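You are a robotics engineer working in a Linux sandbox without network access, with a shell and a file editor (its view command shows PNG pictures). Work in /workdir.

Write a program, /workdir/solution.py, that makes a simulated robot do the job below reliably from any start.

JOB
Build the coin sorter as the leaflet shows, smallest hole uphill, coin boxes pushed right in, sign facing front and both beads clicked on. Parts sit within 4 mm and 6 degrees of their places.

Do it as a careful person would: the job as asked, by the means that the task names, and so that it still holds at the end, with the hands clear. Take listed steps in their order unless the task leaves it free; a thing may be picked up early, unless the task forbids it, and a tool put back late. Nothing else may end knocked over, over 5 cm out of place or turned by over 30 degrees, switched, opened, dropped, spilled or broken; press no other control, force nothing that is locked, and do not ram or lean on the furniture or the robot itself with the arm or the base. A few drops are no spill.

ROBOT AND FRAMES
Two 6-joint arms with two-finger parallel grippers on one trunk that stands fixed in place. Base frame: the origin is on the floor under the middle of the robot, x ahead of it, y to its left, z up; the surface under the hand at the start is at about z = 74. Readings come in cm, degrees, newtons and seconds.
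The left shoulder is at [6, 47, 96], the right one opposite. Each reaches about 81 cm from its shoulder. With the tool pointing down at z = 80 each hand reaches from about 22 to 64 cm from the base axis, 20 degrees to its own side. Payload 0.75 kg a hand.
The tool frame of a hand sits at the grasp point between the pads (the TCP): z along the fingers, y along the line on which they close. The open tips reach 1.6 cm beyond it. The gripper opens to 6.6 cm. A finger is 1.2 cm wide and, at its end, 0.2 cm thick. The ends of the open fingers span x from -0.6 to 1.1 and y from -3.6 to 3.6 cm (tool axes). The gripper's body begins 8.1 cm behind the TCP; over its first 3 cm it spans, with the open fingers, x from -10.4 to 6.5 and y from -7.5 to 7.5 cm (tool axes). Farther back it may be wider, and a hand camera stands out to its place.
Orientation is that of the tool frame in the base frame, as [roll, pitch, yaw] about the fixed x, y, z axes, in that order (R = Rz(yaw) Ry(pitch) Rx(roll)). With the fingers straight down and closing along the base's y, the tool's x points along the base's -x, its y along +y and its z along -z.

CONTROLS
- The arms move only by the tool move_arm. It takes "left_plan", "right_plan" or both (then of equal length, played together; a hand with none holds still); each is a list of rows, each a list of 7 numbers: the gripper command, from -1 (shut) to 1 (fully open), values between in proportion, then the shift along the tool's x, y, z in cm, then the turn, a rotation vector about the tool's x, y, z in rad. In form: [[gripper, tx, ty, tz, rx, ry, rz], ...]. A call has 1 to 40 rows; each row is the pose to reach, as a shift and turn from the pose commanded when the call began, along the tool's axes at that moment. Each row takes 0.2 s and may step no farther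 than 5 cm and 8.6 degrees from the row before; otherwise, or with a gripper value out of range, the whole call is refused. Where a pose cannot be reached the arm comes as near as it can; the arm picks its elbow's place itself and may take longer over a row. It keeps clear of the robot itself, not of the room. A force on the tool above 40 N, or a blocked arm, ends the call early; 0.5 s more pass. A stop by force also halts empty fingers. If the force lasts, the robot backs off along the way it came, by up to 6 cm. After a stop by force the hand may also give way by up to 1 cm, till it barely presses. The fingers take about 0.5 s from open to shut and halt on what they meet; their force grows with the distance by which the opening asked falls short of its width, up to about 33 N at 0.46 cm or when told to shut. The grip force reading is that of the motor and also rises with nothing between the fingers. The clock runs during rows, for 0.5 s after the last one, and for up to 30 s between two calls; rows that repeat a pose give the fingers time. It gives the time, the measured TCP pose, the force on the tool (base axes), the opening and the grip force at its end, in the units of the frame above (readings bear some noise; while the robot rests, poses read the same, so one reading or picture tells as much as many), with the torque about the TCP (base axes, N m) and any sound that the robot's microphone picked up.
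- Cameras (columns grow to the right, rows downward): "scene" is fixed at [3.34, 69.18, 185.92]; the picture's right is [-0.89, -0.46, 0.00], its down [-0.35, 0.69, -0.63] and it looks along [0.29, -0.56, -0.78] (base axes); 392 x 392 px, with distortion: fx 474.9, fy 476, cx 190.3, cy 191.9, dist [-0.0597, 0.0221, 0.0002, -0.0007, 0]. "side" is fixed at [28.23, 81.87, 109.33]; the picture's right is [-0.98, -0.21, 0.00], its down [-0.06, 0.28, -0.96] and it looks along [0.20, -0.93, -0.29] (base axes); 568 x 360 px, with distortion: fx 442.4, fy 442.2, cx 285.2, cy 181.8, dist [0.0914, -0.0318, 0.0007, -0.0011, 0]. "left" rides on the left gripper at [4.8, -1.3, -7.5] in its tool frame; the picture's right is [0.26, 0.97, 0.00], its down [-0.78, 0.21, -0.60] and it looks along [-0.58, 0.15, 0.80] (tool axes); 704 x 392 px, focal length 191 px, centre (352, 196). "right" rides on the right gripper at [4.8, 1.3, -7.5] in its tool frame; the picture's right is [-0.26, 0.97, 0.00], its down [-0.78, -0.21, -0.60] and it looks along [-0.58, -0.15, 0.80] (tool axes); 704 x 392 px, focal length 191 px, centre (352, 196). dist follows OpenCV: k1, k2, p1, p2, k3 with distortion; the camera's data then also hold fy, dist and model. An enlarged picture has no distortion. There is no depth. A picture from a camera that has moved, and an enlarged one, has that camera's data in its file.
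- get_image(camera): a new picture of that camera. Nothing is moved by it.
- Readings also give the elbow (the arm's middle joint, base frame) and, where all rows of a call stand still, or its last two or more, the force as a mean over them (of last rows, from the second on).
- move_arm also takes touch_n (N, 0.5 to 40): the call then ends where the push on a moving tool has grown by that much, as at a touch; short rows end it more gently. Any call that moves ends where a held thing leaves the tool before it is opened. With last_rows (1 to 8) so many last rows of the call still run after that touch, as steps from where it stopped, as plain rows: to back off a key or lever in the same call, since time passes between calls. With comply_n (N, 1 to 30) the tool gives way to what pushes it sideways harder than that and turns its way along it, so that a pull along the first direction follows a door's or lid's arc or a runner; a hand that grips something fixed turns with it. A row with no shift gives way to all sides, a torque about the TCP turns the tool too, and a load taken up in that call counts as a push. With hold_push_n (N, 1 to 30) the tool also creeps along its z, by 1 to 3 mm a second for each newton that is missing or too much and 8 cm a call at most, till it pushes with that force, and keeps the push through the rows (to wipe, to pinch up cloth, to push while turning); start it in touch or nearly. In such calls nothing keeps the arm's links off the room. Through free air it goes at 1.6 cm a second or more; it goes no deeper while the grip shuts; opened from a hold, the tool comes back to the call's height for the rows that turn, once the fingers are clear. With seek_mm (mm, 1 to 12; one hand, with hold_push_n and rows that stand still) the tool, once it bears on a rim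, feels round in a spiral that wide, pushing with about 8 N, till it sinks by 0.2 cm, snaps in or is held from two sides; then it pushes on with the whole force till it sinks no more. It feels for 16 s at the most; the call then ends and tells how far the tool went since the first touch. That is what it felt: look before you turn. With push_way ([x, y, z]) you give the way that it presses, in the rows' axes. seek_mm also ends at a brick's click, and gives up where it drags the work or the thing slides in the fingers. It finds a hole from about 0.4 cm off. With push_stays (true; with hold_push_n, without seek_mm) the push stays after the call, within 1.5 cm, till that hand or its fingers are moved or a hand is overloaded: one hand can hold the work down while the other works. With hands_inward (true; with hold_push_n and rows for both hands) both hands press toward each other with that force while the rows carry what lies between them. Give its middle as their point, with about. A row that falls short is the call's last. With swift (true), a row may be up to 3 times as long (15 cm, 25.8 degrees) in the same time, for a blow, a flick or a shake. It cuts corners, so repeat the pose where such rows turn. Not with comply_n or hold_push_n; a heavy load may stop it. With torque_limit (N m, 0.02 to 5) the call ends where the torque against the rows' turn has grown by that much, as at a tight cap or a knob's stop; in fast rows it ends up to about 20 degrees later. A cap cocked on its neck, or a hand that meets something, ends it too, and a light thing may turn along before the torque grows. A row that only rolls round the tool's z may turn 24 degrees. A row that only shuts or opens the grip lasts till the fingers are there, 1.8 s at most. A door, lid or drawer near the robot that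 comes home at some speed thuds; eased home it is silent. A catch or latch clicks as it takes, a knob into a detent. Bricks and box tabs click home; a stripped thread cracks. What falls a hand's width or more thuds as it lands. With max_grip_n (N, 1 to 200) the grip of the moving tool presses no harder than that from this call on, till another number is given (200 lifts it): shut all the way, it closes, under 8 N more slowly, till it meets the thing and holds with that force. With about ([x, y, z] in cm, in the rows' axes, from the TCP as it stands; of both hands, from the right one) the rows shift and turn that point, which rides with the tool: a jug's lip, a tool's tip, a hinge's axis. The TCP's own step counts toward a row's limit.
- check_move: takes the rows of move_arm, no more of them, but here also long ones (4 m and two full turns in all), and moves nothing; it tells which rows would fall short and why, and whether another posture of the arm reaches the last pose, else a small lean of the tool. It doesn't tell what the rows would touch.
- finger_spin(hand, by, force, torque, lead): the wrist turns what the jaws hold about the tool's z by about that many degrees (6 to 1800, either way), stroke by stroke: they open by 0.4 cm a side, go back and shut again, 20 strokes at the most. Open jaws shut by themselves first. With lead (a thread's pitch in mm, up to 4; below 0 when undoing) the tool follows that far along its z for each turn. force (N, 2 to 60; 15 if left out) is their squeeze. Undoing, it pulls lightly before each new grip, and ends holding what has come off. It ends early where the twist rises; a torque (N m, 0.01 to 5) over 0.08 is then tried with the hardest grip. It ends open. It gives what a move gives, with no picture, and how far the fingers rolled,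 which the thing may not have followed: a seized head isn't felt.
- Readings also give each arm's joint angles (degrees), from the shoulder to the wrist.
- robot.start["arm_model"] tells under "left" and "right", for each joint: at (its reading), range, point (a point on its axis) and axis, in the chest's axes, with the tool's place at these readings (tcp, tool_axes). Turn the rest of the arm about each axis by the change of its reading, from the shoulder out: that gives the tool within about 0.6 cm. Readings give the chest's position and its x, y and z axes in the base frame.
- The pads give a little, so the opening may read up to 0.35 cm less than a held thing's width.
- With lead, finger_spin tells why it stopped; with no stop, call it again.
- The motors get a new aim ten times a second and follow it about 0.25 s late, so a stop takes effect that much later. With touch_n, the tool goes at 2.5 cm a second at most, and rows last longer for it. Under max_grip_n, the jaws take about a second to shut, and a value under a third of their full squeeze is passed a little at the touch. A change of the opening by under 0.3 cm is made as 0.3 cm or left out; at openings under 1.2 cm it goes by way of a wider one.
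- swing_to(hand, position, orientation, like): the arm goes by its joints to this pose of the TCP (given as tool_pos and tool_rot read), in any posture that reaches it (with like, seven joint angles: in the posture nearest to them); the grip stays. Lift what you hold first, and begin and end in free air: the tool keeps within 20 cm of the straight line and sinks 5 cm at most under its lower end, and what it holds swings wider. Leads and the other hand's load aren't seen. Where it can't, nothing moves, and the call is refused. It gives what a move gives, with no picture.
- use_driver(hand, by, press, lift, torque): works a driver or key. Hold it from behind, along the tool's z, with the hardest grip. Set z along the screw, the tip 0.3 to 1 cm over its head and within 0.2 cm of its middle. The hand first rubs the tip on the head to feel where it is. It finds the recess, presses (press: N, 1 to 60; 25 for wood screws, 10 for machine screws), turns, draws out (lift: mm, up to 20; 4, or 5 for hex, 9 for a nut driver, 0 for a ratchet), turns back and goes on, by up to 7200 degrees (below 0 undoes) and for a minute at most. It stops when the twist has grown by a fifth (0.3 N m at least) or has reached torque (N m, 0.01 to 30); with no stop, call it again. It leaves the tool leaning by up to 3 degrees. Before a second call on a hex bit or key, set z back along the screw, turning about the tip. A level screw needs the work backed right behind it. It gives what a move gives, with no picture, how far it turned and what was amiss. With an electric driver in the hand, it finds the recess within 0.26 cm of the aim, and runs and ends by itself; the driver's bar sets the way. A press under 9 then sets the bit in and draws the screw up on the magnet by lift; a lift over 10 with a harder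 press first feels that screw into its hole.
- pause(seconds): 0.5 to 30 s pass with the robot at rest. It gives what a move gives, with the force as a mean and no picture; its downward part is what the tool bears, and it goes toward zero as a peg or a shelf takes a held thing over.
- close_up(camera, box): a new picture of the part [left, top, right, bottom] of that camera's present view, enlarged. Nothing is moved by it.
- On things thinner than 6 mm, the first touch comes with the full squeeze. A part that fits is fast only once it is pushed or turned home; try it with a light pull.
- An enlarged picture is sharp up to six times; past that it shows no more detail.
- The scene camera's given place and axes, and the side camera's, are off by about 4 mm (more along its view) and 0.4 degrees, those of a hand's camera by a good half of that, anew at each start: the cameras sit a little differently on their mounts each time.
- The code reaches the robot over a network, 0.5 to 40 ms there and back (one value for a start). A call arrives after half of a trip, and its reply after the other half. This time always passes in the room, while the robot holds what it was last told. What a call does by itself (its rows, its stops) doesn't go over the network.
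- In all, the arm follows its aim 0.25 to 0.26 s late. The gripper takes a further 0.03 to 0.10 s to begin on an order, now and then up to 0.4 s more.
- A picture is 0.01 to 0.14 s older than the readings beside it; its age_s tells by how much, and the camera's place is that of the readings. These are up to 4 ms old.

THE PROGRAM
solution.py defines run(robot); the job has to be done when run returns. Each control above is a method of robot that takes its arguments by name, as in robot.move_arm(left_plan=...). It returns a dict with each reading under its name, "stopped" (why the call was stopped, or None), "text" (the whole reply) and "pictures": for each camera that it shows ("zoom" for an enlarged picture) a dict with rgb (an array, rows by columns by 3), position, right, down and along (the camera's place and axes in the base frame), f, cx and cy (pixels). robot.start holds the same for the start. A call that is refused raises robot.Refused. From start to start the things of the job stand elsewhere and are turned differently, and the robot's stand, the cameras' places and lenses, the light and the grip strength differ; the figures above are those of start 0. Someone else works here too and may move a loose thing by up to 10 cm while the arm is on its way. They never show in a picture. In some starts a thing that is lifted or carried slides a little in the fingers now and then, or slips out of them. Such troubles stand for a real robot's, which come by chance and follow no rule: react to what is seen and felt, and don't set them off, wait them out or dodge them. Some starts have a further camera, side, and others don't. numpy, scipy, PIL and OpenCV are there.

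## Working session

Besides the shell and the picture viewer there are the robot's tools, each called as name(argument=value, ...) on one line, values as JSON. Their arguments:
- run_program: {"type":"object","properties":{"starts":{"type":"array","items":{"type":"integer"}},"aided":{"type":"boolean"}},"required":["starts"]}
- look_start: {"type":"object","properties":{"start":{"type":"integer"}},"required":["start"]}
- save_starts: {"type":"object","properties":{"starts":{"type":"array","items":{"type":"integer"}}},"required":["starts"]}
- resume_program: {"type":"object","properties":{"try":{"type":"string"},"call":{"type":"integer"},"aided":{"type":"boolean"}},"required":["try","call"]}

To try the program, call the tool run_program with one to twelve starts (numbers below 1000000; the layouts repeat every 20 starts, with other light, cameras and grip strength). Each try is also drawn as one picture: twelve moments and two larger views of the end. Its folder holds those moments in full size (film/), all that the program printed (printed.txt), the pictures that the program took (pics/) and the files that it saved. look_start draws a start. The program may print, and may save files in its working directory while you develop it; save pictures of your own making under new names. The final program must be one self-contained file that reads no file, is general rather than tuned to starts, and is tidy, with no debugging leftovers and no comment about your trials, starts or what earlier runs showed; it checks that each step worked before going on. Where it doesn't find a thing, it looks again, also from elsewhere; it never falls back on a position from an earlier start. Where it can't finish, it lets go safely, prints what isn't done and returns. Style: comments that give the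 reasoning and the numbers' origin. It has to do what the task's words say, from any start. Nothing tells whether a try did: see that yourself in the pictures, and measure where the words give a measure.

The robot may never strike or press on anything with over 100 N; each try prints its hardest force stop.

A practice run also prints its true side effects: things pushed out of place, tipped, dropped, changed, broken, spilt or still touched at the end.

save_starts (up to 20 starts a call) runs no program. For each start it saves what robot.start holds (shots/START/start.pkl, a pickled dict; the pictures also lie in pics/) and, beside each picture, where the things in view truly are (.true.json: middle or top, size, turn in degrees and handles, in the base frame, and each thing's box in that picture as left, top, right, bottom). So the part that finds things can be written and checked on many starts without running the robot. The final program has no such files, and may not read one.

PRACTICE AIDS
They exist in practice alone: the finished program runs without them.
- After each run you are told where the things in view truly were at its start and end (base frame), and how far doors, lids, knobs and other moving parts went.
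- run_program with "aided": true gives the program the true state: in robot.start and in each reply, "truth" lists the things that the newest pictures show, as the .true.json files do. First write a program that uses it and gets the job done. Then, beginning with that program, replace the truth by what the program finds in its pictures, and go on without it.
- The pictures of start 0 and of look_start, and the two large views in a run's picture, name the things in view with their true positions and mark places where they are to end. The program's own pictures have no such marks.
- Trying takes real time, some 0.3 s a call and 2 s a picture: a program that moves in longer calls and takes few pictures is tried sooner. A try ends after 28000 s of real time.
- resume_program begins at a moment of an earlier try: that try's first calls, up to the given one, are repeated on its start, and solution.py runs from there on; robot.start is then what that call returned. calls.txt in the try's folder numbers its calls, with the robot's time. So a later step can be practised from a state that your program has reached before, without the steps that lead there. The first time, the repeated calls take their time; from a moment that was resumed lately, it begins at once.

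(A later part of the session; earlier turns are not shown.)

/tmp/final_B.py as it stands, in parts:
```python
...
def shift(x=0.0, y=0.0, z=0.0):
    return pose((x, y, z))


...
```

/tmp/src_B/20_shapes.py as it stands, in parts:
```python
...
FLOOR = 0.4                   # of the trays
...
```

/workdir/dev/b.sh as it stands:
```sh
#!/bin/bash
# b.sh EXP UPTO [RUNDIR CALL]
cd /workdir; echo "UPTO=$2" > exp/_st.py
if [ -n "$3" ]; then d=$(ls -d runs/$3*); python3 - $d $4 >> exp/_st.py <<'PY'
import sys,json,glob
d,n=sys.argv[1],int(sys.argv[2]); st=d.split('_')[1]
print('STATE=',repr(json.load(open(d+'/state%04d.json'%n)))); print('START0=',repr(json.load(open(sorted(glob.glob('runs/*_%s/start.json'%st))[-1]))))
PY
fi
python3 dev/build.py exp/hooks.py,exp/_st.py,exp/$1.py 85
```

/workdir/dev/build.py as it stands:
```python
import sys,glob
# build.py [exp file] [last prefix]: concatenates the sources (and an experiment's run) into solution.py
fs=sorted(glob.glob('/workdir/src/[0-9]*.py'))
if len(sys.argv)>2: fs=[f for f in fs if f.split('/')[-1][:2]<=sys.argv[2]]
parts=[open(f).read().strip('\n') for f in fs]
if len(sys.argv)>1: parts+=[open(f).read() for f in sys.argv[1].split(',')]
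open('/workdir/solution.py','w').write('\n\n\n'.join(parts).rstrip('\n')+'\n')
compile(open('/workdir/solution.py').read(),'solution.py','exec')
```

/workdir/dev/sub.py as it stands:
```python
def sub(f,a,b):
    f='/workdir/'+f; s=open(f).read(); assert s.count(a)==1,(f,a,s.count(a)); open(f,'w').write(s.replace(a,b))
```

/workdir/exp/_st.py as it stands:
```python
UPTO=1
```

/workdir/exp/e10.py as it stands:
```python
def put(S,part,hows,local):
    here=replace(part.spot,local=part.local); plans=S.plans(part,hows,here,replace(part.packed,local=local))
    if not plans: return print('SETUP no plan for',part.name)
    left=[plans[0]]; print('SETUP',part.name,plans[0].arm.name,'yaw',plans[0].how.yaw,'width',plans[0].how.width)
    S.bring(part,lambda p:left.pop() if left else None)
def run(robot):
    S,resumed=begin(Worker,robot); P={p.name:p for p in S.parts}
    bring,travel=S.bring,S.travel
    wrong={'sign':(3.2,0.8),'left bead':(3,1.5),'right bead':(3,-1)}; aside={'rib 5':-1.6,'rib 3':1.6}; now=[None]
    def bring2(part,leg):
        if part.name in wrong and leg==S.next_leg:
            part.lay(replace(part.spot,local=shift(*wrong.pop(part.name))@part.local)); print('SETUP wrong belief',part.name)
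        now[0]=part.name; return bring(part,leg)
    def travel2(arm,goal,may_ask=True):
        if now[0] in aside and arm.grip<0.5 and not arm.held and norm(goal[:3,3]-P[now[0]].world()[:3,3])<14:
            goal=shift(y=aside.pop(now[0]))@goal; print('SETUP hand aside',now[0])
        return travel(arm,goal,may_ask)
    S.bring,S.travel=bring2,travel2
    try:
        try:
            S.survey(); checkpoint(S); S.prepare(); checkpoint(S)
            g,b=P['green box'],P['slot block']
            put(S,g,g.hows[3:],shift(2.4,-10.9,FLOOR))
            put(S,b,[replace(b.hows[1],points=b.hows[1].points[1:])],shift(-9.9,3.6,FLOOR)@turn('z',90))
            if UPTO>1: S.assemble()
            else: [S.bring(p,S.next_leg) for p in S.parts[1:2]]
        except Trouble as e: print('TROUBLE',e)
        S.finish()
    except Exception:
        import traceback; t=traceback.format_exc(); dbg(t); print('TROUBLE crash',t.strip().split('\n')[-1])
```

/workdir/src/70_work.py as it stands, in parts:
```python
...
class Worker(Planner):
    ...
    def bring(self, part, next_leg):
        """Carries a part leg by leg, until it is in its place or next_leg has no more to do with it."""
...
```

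run_program(starts=[39,1,4,9])

```text
start 39: the program ran to its end; ended at 439 s after 246 calls; force stops 0; side effects: none; picture: runs/049_start39/film.png
truly, at the start (base frame, cm): stop wall middle [48.0, -35.7, 77.7], turned -90.0 degrees; upright rib middle [66.0, 18.7, 81.0], turned -90.0 degrees; upright rib middle [66.0, 33.7, 80.5], turned -90.0 degrees; upright rib middle [66.0, 13.7, 80.1], turned -90.0 degrees; upright rib middle [66.0, 23.7, 79.6], turned -90.0 degrees; upright rib middle [66.0, 28.7, 79.6], turned -90.0 degrees; holed ramp middle [42.5, -35.7, 75.6], turned -90.0 degrees; side rail middle [63.4, -35.7, 80.0], turned -90.0 degrees; side rail middle [58.6, -35.7, 80.0], turned -90.0 degrees; coin slot block middle [43.2, 29.7, 75.6], turned 0.0 degrees; coin box middle [53.7, 20.3, 76.1], turned -90.0 degrees; coin box middle [53.7, 33.9, 76.1], turned -90.0 degrees; coin box middle [53.7, 13.5, 76.1], turned -90.0 degrees; coin box middle [53.7, 27.1, 76.1], turned -90.0 degrees; sign post middle [68.5, -30.7, 84.1], turned -90.0 degrees; sign post middle [68.5, -40.7, 84.1], turned -90.0 degrees
truly, at the end (base frame, cm): stop wall middle [48.0, -35.7, 77.7], turned -90.0 degrees; upright rib middle [67.1, 18.8, 81.0], turned -88.0 degrees; upright rib middle [66.6, 33.8, 80.5], turned -88.0 degrees; upright rib middle [67.3, 13.8, 80.1], turned -88.0 degrees; upright rib middle [66.9, 23.8, 79.6], turned -88.0 degrees; upright rib middle [48.9, -16.9, 79.4], turned -88.0 degrees; holed ramp middle [42.5, -35.7, 75.6], turned -90.0 degrees; side rail middle [63.4, -35.7, 80.0], turned -90.0 degrees; side rail middle [58.6, -35.7, 80.0], turned -90.0 degrees; coin slot block middle [46.1, 26.7, 75.6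], turned -178.0 degrees; coin box middle [54.7, 20.0, 76.1], turned -88.0 degrees; coin box middle [54.3, 33.6, 76.1], turned -88.0 degrees; coin box middle [57.4, 12.5, 76.1], turned -89.0 degrees; coin box middle [54.5, 26.8, 76.1], turned -88.0 degrees; sign post middle [68.5, -30.7, 84.1], turned -90.0 degrees; sign post middle [68.5, -40.7, 84.1], turned -90.0 degrees
Mishap: the board did not follow the hand.
SETUP green box left yaw -90 width 2.3
Mishap: the green box does not sit right.
SETUP slot block left yaw 0 width 4.4
SETUP hand aside rib 5
Not done: stop wall, rib 4, rib 3, rib 2, rib 1, ramp, back rail, front rail, slot block, green box, blue box, yellow box, red box, left post, right post, sign, right bead, left bead.

start 1: the program ran to its end; ended at 406 s after 233 calls; force stops 0; side effects: none; picture: runs/049_start1/film.png
truly, at the start (base frame, cm): stop wall middle [47.6, -36.7, 77.7], turned -93.0 degrees; upright rib middle [66.0, 18.7, 81.0], turned -90.0 degrees; upright rib middle [66.0, 33.7, 80.5], turned -90.0 degrees; upright rib middle [66.0, 13.7, 80.1], turned -90.0 degrees; upright rib middle [66.0, 23.7, 79.6], turned -90.0 degrees; upright rib middle [66.0, 28.7, 79.6], turned -90.0 degrees; holed ramp middle [42.1, -36.4, 75.6], turned -93.0 degrees; side rail middle [63.0, -37.5, 80.0], turned -93.0 degrees; side rail middle [58.2, -37.3, 80.0], turned -93.0 degrees; coin slot block middle [43.2, 29.7, 75.6], turned 0.0 degrees; coin box middle [53.7, 20.3, 76.1], turned -90.0 degrees; coin box middle [53.7, 33.9, 76.1], turned -90.0 degrees; coin box middle [53.7, 13.5, 76.1], turned -90.0 degrees; coin box middle [53.7, 27.1, 76.1], turned -90.0 degrees; sign post middle [68.4, -32.8, 84.1],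 turned -93.0 degrees; sign post middle [67.8, -42.8, 84.1], turned -93.0 degrees
truly, at the end (base frame, cm): stop wall middle [47.6, -36.7, 77.7], turned -93.0 degrees; upright rib middle [67.2, 18.8, 81.0], turned -88.0 degrees; upright rib middle [66.7, 33.8, 80.5], turned -88.0 degrees; upright rib middle [67.5, 13.8, 80.1], turned -88.0 degrees; upright rib middle [67.0, 23.8, 79.6], turned -88.0 degrees; upright rib middle [48.5, -16.4, 79.4], turned -92.0 degrees; holed ramp middle [42.1, -36.4, 75.6], turned -93.0 degrees; side rail middle [63.0, -37.5, 80.0], turned -93.0 degrees; side rail middle [58.2, -37.3, 80.0], turned -93.0 degrees; coin slot block middle [46.0, 26.8, 75.6], turned -179.0 degrees; coin box middle [54.8, 20.0, 76.1], turned -88.0 degrees; coin box middle [54.4, 33.6, 76.1], turned -88.0 degrees; coin box middle [57.5, 12.7, 76.1], turned -88.0 degrees; coin box middle [54.6, 26.8, 76.1], turned -88.0 degrees; sign post middle [68.4, -32.8, 84.1], turned -93.0 degrees; sign post middle [67.8, -42.8, 84.1], turned -93.0 degrees
SETUP green box left yaw -90 width 2.3
Mishap: the green box does not sit right.
SETUP slot block left yaw 0 width 4.4
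SETUP hand aside rib 5
Not done: stop wall, rib 4, rib 3, rib 2, rib 1, ramp, back rail, front rail, slot block, green box, blue box, yellow box, red box, left post, right post, sign, right bead, left bead.

start 4: the program ran to its end; ended at 412 s after 238 calls; force stops 0; side effects: none; picture: runs/049_start4/film.png
truly, at the start (base frame, cm): stop wall middle [43.0, -35.7, 77.7], turned -90.0 degrees; upright rib middle [61.0, 18.7, 81.0], turned -90.0 degrees; upright rib middle [61.0, 33.7, 80.5], turned -90.0 degrees; upright rib middle [61.0, 13.7, 80.1], turned -90.0 degrees; upright rib middle [61.0, 23.7, 79.6], turned -90.0 degrees; upright rib middle [61.0, 28.7, 79.6], turned -90.0 degrees; holed ramp middle [37.5, -35.7, 75.6], turned -90.0 degrees; side rail middle [58.4, -35.7, 80.0], turned -90.0 degrees; side rail middle [53.6, -35.7, 80.0], turned -90.0 degrees; coin slot block middle [38.2, 29.7, 75.6], turned 0.0 degrees; coin box middle [48.7, 20.3, 76.1], turned -90.0 degrees; coin box middle [48.7, 33.9, 76.1], turned -90.0 degrees; coin box middle [48.7, 13.5, 76.1], turned -90.0 degrees; coin box middle [48.7, 27.1, 76.1], turned -90.0 degrees; sign post middle [63.5, -30.7, 84.1], turned -90.0 degrees; sign post middle [63.5, -40.7, 84.1], turned -90.0 degrees
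truly, at the end (base frame, cm): stop wall middle [43.0, -35.7, 77.7], turned -90.0 degrees; upright rib middle [61.8, 18.8, 81.0], turned -89.0 degrees; upright rib middle [61.4, 33.8, 80.5], turned -89.0 degrees; upright rib middle [62.0, 13.8, 80.1], turned -89.0 degrees; upright rib middle [61.7, 23.8, 79.6], turned -89.0 degrees; upright rib middle [48.2, -16.5, 79.4], turned -92.0 degrees; holed ramp middle [37.5, -35.7, 75.6], turned -90.0 degrees; side rail middle [58.4, -35.7, 80.0], turned -90.0 degrees; side rail middle [53.6, -35.7, 80.0], turned -90.0 degrees; coin slot block middle [40.9, 26.9, 75.6], turned -180.0 degrees; coin box middle [49.4, 20.1, 76.1], turned -89.0 degrees; coin box middle [49.1, 33.7, 76.1], turned -89.0 degrees; coin box middle [52.0, 12.9, 76.1], turned -89.0 degrees; coin box middle [49.3, 26.9, 76.1], turned -89.0 degrees; sign post middle [63.5, -30.7, 84.1], turned -90.0 degrees; sign post middle [63.5, -40.7, 84.1], turned -90.0 degrees
SETUP green box left yaw 90 width 2.3
Mishap: the left tray is not where it was.
SETUP slot block left yaw 0 width 4.4
SETUP hand aside rib 5
Not done: stop wall, rib 4, rib 3, rib 2, rib 1, ramp, back rail, front rail, slot block, green box, blue box, yellow box, red box, left post, right post, sign, right bead, left bead.

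start 9: the program ran to its end; ended at 424 s after 236 calls; force stops 0; side effects: none; picture: runs/049_start9/film.png
truly, at the start (base frame, cm): stop wall middle [33.0, -45.7, 77.7], turned -90.0 degrees; upright rib middle [50.9, 8.9, 81.0], turned -88.0 degrees; upright rib middle [50.5, 23.9, 80.5], turned -88.0 degrees; upright rib middle [51.1, 3.9, 80.1], turned -88.0 degrees; upright rib middle [50.8, 13.9, 79.6], turned -88.0 degrees; upright rib middle [50.6, 18.9, 79.6], turned -88.0 degrees; holed ramp middle [27.5, -45.7, 75.6], turned -90.0 degrees; side rail middle [48.4, -45.7, 80.0], turned -90.0 degrees; side rail middle [43.6, -45.7, 80.0], turned -90.0 degrees; coin slot block middle [27.8, 19.1, 75.6], turned 2.0 degrees; coin box middle [38.6, 10.1, 76.1], turned -88.0 degrees; coin box middle [38.2, 23.7, 76.1], turned -88.0 degrees; coin box middle [38.8, 3.3, 76.1], turned -88.0 degrees; coin box middle [38.4, 16.9, 76.1], turned -88.0 degrees; sign post middle [53.5, -40.7, 84.1], turned -90.0 degrees; sign post middle [53.5, -50.7, 84.1], turned -90.0 degrees
truly, at the end (base frame, cm): stop wall middle [33.0, -45.7, 77.7], turned -90.0 degrees; upright rib middle [52.0, 9.1, 81.0], turned -86.0 degrees; upright rib middle [51.0, 24.1, 80.5], turned -86.0 degrees; upright rib middle [52.4, 4.1, 80.1], turned -87.0 degrees; upright rib middle [51.6, 14.1, 79.6], turned -86.0 degrees; upright rib middle [47.3, -26.6, 79.4], turned -89.0 degrees; holed ramp middle [27.5, -45.7, 75.6], turned -90.0 degrees; side rail middle [48.4, -45.7, 80.0], turned -90.0 degrees; side rail middle [43.6, -45.7, 80.0], turned -90.0 degrees; coin slot block middle [28.5, 18.6, 75.6], turned 4.0 degrees; coin box middle [39.6, 9.9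, 76.1], turned -86.0 degrees; coin box middle [38.7, 23.5, 76.1], turned -86.0 degrees; coin box middle [42.4, 2.8, 76.1], turned -87.0 degrees; coin box middle [39.1, 16.7, 76.1], turned -86.0 degrees; sign post middle [53.5, -40.7, 84.1], turned -90.0 degrees; sign post middle [53.5, -50.7, 84.1], turned -90.0 degrees
SETUP green box left yaw -90 width 2.3
SETUP slot block left yaw 0 width 4.4
Mishap: the yellow box is not where it was.
SETUP hand aside rib 5
Not done: stop wall, rib 4, rib 3, rib 2, rib 1, ramp, back rail, front rail, slot block, green box, blue box, yellow box, red box, left post, right post, sign, right bead, left bead.
```

```bash
cd /workdir; for r in 049_start1 049_start4; do echo "=== $r"; awk '/SETUP green/{m=1} m' runs/$r/log.txt | grep -v "mark\|stock" | cut -c1-175 | head -75; done
```

```text
=== 049_start1
SETUP green box left yaw -90 width 2.3
== green box left lean 20 [-5.15  0.    2.1 ] to [  2.4 -10.9   0.4]
  #18 bearing 0.75/965 left ha[ 0.66 -0.44 0.29 -0.93 0.2 -0.45] left tr[ 0.01 -0.01 0.  -0.  0.  0. ]
  #19 locate green box 0.76/982 left ha[-0.  -0.  0.  0.01 0.03 0. ] green b[-0.02 0.06 0.  0.4  0.14 0.12] green box 0.71/260
  #20 bearing 0.73/718 left ha[ 0.04 -0.03 -0.  0.11 0.07 0.04] left tr[ 0.  -0.01 0.  -0.  -0.  0.02]
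  #21 locate green box 0.69/815 left ha[ 0.  -0.  -0.  -0.02 -0.05 0. ] green b[ 0.03 -0.15 -0.02 -1.57 -0.55 -0.21] green box 0.59/329
pinch miss [ 0.06  0.04 -0.02]
opening 2.24
stations [array([-12.73, -24.49,  22.76]), array([-46.56,  -2.43,  16.39])]
  #22 bearing 0.67/675 right h[ 0.08 0.65 -0.03 0.51 0.97 1.21] left tr[ 0.02 -0.01 0.  0.  0.  0.1 ]
  #23 search green box 0.77/826 left ha[ 0.13 -0.21 -0.03 0.01 -0.32 0.14] pads[-0.07 -0.03 -0.2 -0.32 0.43 -0.42] green box 0.73/441
  #24 work green box 0.78/1516 left ha[ 0.06 -0.02 -0.06 0.2 -0.16 0.06] pads[-0.02 -0.01 0.04 -0.44 0.13 -0.52] green box 0.75/461
  #25 bearing 0.67/457 right h[-0.01 0.04 -0.02 0.01 0.07 -0.01] left tr[ 0.22 -0.09 -0.  0.  0.  0.73]
  #26 work green box 0.74/1327 left ha[ 0.03 -0.14 -0.01 -0.1  0.29 -0.11] pads[-0.02 -0.01 0.02 -1.76 0.09 -0.65] green box 0.74/579
settled 0.0015246337110142454 0.03595689310164823 0.020745375359818484
 in 0.5 [0.25 0.1  0.23]
 in 0.0 [0.16 0.16 0.12]
  #27 bearing doubtful 0.57/401 right h[ 0.01 0.06 -0.02 -0.19 0.05 0.04] left tr[ 0.37 -0.09 -0.  0.  -0.  0.78]
  #28 bearing 0.61/409 right h[-0.08 0.01 -0.16 -0.08 0.31 0.03] left tr[ 0.46 -0.15 -0.  0.  -0.  0.99]
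  #29 search green box 0.72/858 left ha[ 0.  0.04 0.06 -0.21 0.01 -0.1 ] pads[ 0.02 -0.02 -0.06 -1.91 -0.69 -0.38] green box 0.71/616
  #30 work green box 0.70/1259 left ha[ 0.03 0.  0.02 0.  0.48 -0.02] pads[ 0.  -0.01 -0.  -1.89 -0.08 -0.34] green box 0.69/615
seen [-0.41 0.29 0.09 -0.24 -0.59 -0.82]
  #31 bearing doubtful 0.50/884 right h[-0.  -0.02 -0.07 -0.17 -0.1  0.05] left tr[ 0.  0.21 -0.  -0.  -0.  -0.51]
  #32 bearing 0.50/884 right h[-0.  -0.02 -0.07 -0.17 -0.1  0.05] left tr[ 0.  0.21 -0.  -0.  -0.  -0.51]
  #33 bearing 0.56/778 left ha[ 0.22 -0.22 -0.29 0.16 -0.65 0.55] left tr[ 0.03 -0.04 -0.  0.  0.  0.13]
  #34 check green box 0.66/1683 left ha[-0.06 0.1  0.07 0.3  0.31 -0.22] green b[-0.12 0.14 0.05 -0.67 0.21 -0.45] green box 0.51/662
  #35 elsewhere green box 0.69/625 green b[-0.32 0.01 0.  0.12 -0.03 0.1 ] green box 0.69/625
left at [-0.44 0.16 0.06 -0.56 0.16 -0.35] 0.6856988615330603
Mishap: the green box does not sit right.
  #36 find left tray 0.81/656 left tr[ 0.5 -0.31 0.  -0.  0.  0.57] left ha[ 0.17 0.  0.43 -0.47 -0.9  0.23]
SETUP slot block left yaw 0 width 4.4
== slot block left lean 10 [-2.   0.   1.5] to [-9.9  3.6  0.4]
  #44 bearing 0.64/593 left ha[ 0.08 0.15 0.27 0.26 0.53 -0.79] left tr[ 0.  0.  0.  0.  0.  -0.02]
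  #45 locate slot block 0.66/591 left ha[-0.05 0.01 -0.06 -0.2  0.26 0.19] slot bl[0.03 0.05 0.04 0.57 0.01 0.14] slot block 0.93/172
  #46 bearing 0.75/442 left ha[-0.01 0.08 0.04 0.47 0.2  0.21] left tr[ 0.02 -0.  0.  0.  0.  0.08]
  #47 locate slot block 0.77/438 left ha[ 0.  0.04 -0.02 0.24 0.13 0.04] slot bl[-0.03 0.02 0.01 -0.22 0.38 -0.21] slot block 0.94/209
pinch miss [-0.08  0.03  0.13]
opening 4.33
stations [array([-17.57, -19.08,  14.63]), array([  1.75, -33.67,  13.16])]
  #48 bearing 0.71/709 right h[0.01 0.14 0.2 0.83 0.58 0.39] left tr[ 0.  -0.  0.  0.  0.  0.04]
  #49 search slot block 0.74/1001 left ha[ 0.11 -0.15 0.03 0.16 0.03 -0.15] pads[-0.05 0.02 0.03 0.13 -0.3  0.72] slot block 0.82/344
  #50 work slot block 0.77/1745 left ha[-0.02 -0.04 0.03 -0.13 -0.12 -0.12] pads[ 0.02 0.02 -0.06 0.08 0.39 0.73] slot block 0.90/340
  #51 bearing 0.66/609 right h[ 0.02 -0.01 0.  -0.16 -0.19 0.14] left tr[ 0.03 0.09 0.  -0.  -0.  -0.11]
  #52 work slot block 0.76/1653 left ha[ 0.06 0.06 0.01 -0.12 0.05 -0.15] pads[-0.  0.02 -0.01 0.11 0.07 0.7 ] slot block 0.89/467
settled 0.02441718044903925 -0.014193259612277534 -0.013782456027461238
 in 0.5 [-0.    0.   -0.02]
 in 0.0 [-0.04  0.04  0.07]
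  #53 bearing 0.67/517 right h[-0.  -0.  -0.01 -0.12 -0.03 0.07] left tr[ 0.01 0.02 -0.  -0.  -0.  -0.33]
  #54 search slot block 0.80/1007 left ha[ 0.08 -0.01 0.01 0.09 -0.07 0.22] pads[ 0.01 0.02 -0.03 0.14 -0.28 0.62] slot block 0.90/507
  #55 work slot block 0.77/1531 left ha[ 0.01 0.03 -0.01 0.1 -0.07 0.14] pads[-0.01 0.02 0.01 0.15 -0.03 0.62] slot block 0.91/507
seen [-0.02 0.03 0.03 -0.51 -0.05 -0.39]
  #56 bearing 0.70/920 right h[-0.03 -0.01 -0.03 0.04 0.16 -0. ] left tr[-0.03 0.04 -0.  0.  -0.  0.14]
  #57 bearing 0.70/992 left ha[ 0.03 0.02 -0.16 0.27 0.39 -0.18] left tr[-0.  -0.01 -0.  -0.  -0.  -0.01]
  #58 check slot block 0.76/1933 left ha[ 0.02 -0.03 0.04 0.  -0.35 0.15] slot bl[ 0.01 -0.06 0.06 0.01 -0.49 -0.93] slot block 0.90/538
left at [-0.06 -0.  0.06 -0.49 -0.03 -0.93] 0.9047010330399518
-- checkpoint 138 clock 230 cpu 49
== rib 5 left lean 40 [0.   0.   5.49] to [0.  5.2 0. ]
SETUP hand aside rib 5
  #59 bearing 0.73/821 left ha[ 0.27 0.33 -0.03 0.36 0.17 -0.25] left tr[ 0.01 -0.01 0.  0.  0.  -0.01]
  #60 locate rib 5 0.74/806 left ha[-0.  -0.02 0.02 -0.12 0.01 -0.05] rib 5[ 0.01 -0.  -0.03 -0.1  0.31 0.52] rib 5 0.87/201
  #61 bearing 0.84/609 left ha[ 0.13 0.01 -0.09 0.03 -0.51 0.32] left tr[ 0.02 -0.  0.  -0.  0.  0.03]
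  #62 locate rib 5 0.83/611 left ha[ 0.01 -0.  0.  0.03 0.03 0.06] rib 5[ 0.01 -0.01 -0.03 0.12 -0.01 -0.34] rib 5 0.85/221
pinch miss [-0.17  0.07 -0.08]
opening 0.49
stations [array([ -5.67, -25.31,  14.63]), array([-37.99,  -2.13,  26.61])]
  #63 bearing 0.95/420 right h[0.26 0.06 0.01 0.31 0.48 0.76] board[ 0.  0.01 0.  -0.  -0.  0.02]
  #64 search rib 5 0.92/666 left ha[ 0.54 0.04 -0.12 0.1 -0.58 -0.15] pads[-0.09 0.01 -0.08 -0.22 -0.33 -0.21] rib 5 0.86/306
  #65 work rib 5 0.93/1084 left ha[-0.01 0.  0.  0.  0.03 -0.01] pads[-0.  0.01 0.  -0.22 0.03 -0.16] rib 5 0.85/305
  #66 bearing 0.96/350 right h[ 0.  0.  0.01 0.01 0.02 -0.01] board[ 0.01 -0.02 0.  0.  0.  -0.04]
  #67 work rib 5 0.92/1059 left ha[ 0.05 0.08 -0.  -0.08 -0.02 -0.03] pads[-0.  0.01 -0.01 -0.19 -0.04 -0.11] rib 5 0.83/355
settled 0.13438683965367298 -0.17259142232721533 0.4374805330598579
 in 0.77 [-0.01  0.03 -0.28]
 in 0.0 [-0.04  0.04  0.03]
  #68 bearing 0.92/343 right h[ 0.01 0.  0.02 0.01 -0.02 -0.02] board[ 0.02 -0.02 0.  -0.  0.  0. ]
  #69 search rib 5 0.90/744 left ha[-0.01 -0.03 0.02 -0.06 0.06 -0.05] pads[ 0.  0.01 -0.02 -0.22 0.26 -0.24] rib 5 0.83/346
=== 049_start4
SETUP green box left yaw 90 width 2.3
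== green box left lean 0 [-5.15  0.    2.1 ] to [  2.4 -10.9   0.4]
  #18 bearing 0.78/959 left ha[-0.21 -0.09 0.2  0.31 0.18 0.49] left tr[-0.  -0.01 0.  0.  0.  0.01]
  #19 locate green box 0.80/899 left ha[ 0.02 0.01 0.02 0.05 -0.07 -0. ] green b[-0.01 -0.03 -0.01 0.  0.3  0.07] green box 0.78/349
  #20 bearing 0.80/789 left ha[-0.03 -0.01 -0.04 -0.14 0.21 -0. ] left tr[-0.  -0.01 -0.  0.  -0.  0. ]
  #21 locate green box 0.79/779 left ha[ 0.01 -0.01 -0.  -0.02 -0.03 -0.01] green b[ 0.02 -0.01 -0.01 -0.16 -0.19 -0.12] green box 0.77/372
pinch miss [-0.04 -0.05  0.06]
opening 2.24
stations [array([-12.11, -22.94,  15.05]), array([-39.15,  -1.77,  14.08])]
  #22 bearing doubtful 0.60/613 right h[-0.11 0.26 0.18 -0.73 0.41 -0.93] left tr[ 0.  -0.01 0.  0.  0.  -0.02]
  #23 bearing 0.60/649 right h[ 0.05 0.14 0.1 -0.34 0.34 -0.43] left tr[ 0.33 -0.23 0.  0.  0.  -0.62]
  #24 search green box 0.69/1045 left ha[ 0.1 -0.13 -0.08 0.2  0.69 0.84] pads[ 0.01 0.03 0.04 0.16 0.12 -0.16] green box 0.74/545
  #25 work green box 0.69/1586 left ha[ 0.  -0.03 -0.03 -0.11 0.1 -0.08] pads[-0.01 0.02 0.02 0.26 -0.12 -0.15] green box 0.73/483
  #26 bearing doubtful 0.56/435 right h[ 0.02 0.03 0.02 0.03 -0.12 -0.04] left tr[ 0.16 -0.06 0.  -0.  0.  0.48]
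  #27 bearing 0.57/428 right h[ 0.1  0.01 0.12 0.09 -0.43 -0.07] left tr[ 0.22 -0.09 0.  -0.  0.  0.72]
  #28 work green box 0.67/1449 left ha[ 0.02 0.07 -0.08 0.47 0.04 -0.15] pads[-0.04 0.07 0.06 1.26 0.43 -0.64] green box 0.70/685
settled -0.06417687988429437 -0.04745565343775935 -1.712298242406445e-05
 in 0.5 [ 0.1   0.11 -0.04]
 in 0.0 [0.14 0.04 0.14]
  #29 bearing doubtful 0.50/341 right h[-0.01 0.03 -0.04 -0.26 0.18 0.16] left tr[ 0.21 0.02 -0.  0.  -0.  0.21]
  #30 bearing 0.53/340 right h[-0.15 0.  -0.18 -0.24 0.58 0.19] left tr[ 0.26 0.03 -0.  0.  -0.  0.37]
  #31 search green box 0.68/914 left ha[-0.21 0.15 0.07 -0.18 -0.38 0.06] pads[ 0.02 0.07 -0.05 1.79 0.3 -1.05] green box 0.65/670
  #32 work green box 0.66/1222 left ha[-0.  0.04 0.01 0.24 -0.18 0.11] pads[-0.01 0.07 -0.01 1.77 -0.06 -1. ] green box 0.66/640
seen [-0.37 0.22 0.15 0.27 -0.81 0.01]
  #33 bearing doubtful 0.47/811 right h[ 0.13 0.  0.1  0.01 -0.37 -0.04] left tr[ 0.12 0.2  0.  -0.  0.  0.05]
  #34 bearing 0.48/839 right h[ 0.19 -0.  0.22 -0.52 -0.6  0.42] left tr[ 0.07 0.32 0.  -0.  -0.  -0.69]
Mishap: the left tray is not where it was.
  #35 find left tray 0.78/609 left tr[ 0.23 -0.19 0.  0.  0.  0.79] left ha[ 0.09 0.  0.24 0.23 -0.81 -0.02]
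SETUP slot block left yaw 0 width 4.4
== slot block left lean 10 [-2.   0.   1.5] to [-9.9  3.6  0.4]
  #43 bearing 0.66/625 left ha[ 0.43 -0.11 -0.09 -0.13 0.6  0.4 ] left tr[-0.  0.01 -0.  0.  -0.  -0.01]
  #44 locate slot block 0.69/618 left ha[-0.09 0.01 -0.03 -0.03 0.28 0.39] slot bl[ 0.06 0.02 0.03 0.48 0.25 -0.08] slot block 0.93/167
  #45 bearing 0.73/463 left ha[ 0.03 0.08 -0.02 0.2  0.21 0.21] left tr[ 0.01 0.  -0.  0.  0.  0.04]
  #46 locate slot block 0.75/445 left ha[ 0.02 0.02 -0.01 0.11 0.01 -0.07] slot bl[-0.04 0.  0.  -0.12 0.28 -0.12] slot block 0.95/202
pinch miss [ 0.07 -0.    0.01]
opening 4.32
stations [array([-17.63, -19.02,  15.05]), array([  1.18, -28.13,  11.53])]
  #47 bearing 0.62/642 right h[ 0.36 -0.21 -0.03 -0.79 0.47 -0.86] left tr[ 0.  0.01 0.  -0.  0.  -0.06]
  #48 search slot block 0.77/1033 left ha[ 0.05 -0.19 0.09 -0.15 -0.1 -0.05] pads[-0.04 0.04 0.02 -0.25 0.04 0.65] slot block 0.89/344
  #49 work slot block 0.75/1743 left ha[-0.  -0.01 0.01 0.01 0.16 -0.02] pads[ 0.03 0.03 -0.06 -0.08 0.01 0.63] slot block 0.91/344
  #50 bearing 0.69/627 right h[-0.1  0.01 -0.11 -0.15 -0.4  0.11] left tr[ 0.02 -0.07 -0.  -0.  -0.  0.05]
  #51 work slot block 0.77/1638 left ha[-0.08 -0.01 -0.02 -0.17 0.04 -0.47] pads[-0.  0.03 -0.01 0.11 -0.02 0.65] slot block 0.91/473
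settled -0.0013954208376358423 -0.026305771362617757 -0.008843052026664041
 in 0.5 [-0.06  0.02  0.04]
 in 0.0 [-0.04  0.02  0.1 ]
  #52 bearing 0.70/515 right h[-0.07 -0.  -0.09 0.02 0.13 -0.02] left tr[ 0.  0.04 -0.  0.  -0.  -0.07]
  #53 search slot block 0.80/1018 left ha[ 0.04 -0.01 0.04 -0.13 -0.1  0.16] pads[ 0.01 0.02 -0.03 0.3 -0.05 0.66] slot block 0.90/508
  #54 work slot block 0.79/1509 left ha[ 0.01 0.01 -0.01 0.06 -0.07 -0. ] pads[-0.01 0.02 0.02 0.19 -0.07 0.64] slot block 0.90/510
seen [ 0.02 0.  0.06 -0.19 -0.15 0.28]
  #55 bearing 0.51/909 right h[ 0.01 -0.  0.02 0.13 0.11 -0.11] left tr[-0.  0.  0.  0.  0.  0.05]
  #56 bearing 0.63/959 left ha[-0.01 0.01 -0.08 0.13 0.58 -0.24] left tr[-0.  -0.  -0.  -0.  -0.  -0.02]
  #57 check slot block 0.76/1881 left ha[-0.01 -0.02 0.04 -0.01 -0.25 0.14] slot bl[ 0.01 0.2  0.06 -0.03 -0.33 -0.9 ] slot block 0.90/527
left at [ 0.2  0.  0.06 -0.33 0.02 -0.9 ] 0.8992138725360264
-- checkpoint 139 clock 227 cpu 43
== rib 5 left lean 55 [0.   0.   5.49] to [0.  5.2 0. ]
SETUP hand aside rib 5
  #58 bearing 0.84/799 left ha[ 0.39 0.24 -0.07 -0.76 0.97 0.95] left tr[ 0.01 -0.01 0.  -0.  -0.  -0.01]
  #59 locate rib 5 0.86/795 left ha[ 0.  0.01 0.  0.05 -0.02 0.01] rib 5[ 0.02 0.01 0.  -0.09 0.42 0.01] rib 5 0.90/182
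  #60 bearing 0.80/581 left ha[ 0.1  0.06 0.02 -0.16 0.23 0.15] left tr[ 0.  -0.01 0.  -0.  -0.  -0.01]
  #61 locate rib 5 0.82/575 left ha[-0.01 -0.02 0.  -0.09 0.07 -0.02] rib 5[-0.  -0.02 -0.  0.14 0.15 -0.01] rib 5 0.88/159
pinch miss [0.1  0.02 0.01]
opening 0.49
stations [array([ -5.76, -25.29,  15.05]), array([-44.9 ,  -2.65,  31.04])]
  #62 bearing 0.94/408 right h[ 0.22 0.23 0.06 -0.51 0.33 -0.07] board[ 0.01 0.  0.  -0.  0.  -0. ]
  #63 search rib 5 0.90/581 left ha[ 0.26 0.02 -0.16 -0.46 -0.05 0.89] pads[ 0.  0.04 0.03 0.2  0.1 -0.15] rib 5 0.85/305
  #64 work rib 5 0.92/988 left ha[-0.01 0.  0.02 0.03 0.03 0.01] pads[ 0.01 0.03 -0.01 0.15 -0.05 -0.11] rib 5 0.85/303
  #65 bearing 0.95/335 right h[-0.04 0.04 0.02 0.02 0.08 -0.07] board[ 0.01 -0.02 -0.  0.  0.  0. ]
  #66 work rib 5 0.91/977 left ha[ 0.  0.04 0.02 0.07 -0.07 0.02] pads[ 0.01 0.02 -0.02 -0.01 -0.13 -0.04] rib 5 0.81/347
settled -0.06046104312038216 0.00893084317470341 -0.10415738321642048
 in 0.77 [-0.04  0.01 -0.16]
 in 0.0 [-0.03  0.08  0.03]
  #67 bearing 0.92/335 right h[ 0.  -0.01 -0.01 0.05 -0.  -0.01] board[-0.05 0.06 -0.  -0.  0.  0.15]
  #68 search rib 5 0.88/670 left ha[ 0.06 0.01 -0.08 -0.18 0.04 -0.05] pads[-0.02 0.02 -0.  -0.1  0.17 -0.06] rib 5 0.81/326
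  #69 work rib 5 0.89/995 left ha[ 0.01 -0.  -0.02 -0.05 -0.03 -0.03] pads[-0.01 0.03 0.03 -0.  0.06 -0.02] rib 5 0.80/317
seen [-0.03 0.02 0.01 0.23 -0.01 -0.12]
```

```bash
cd /workdir; python3 - <<'E'
import sys; sys.path.insert(0,'dev')
from sub import sub
sub('exp/e10.py','''            put(S,g,g.hows[3:],shift(2.4,-10.9,FLOOR))
''','''            for p in S.parts[:6]: S.bring(p,S.next_leg)
            put(S,g,g.hows[3:],shift(2.3,-10.9,FLOOR))
''')
E
dev/b.sh e10 2; cp -r src /tmp/src_C
```

```text
(no output)
```

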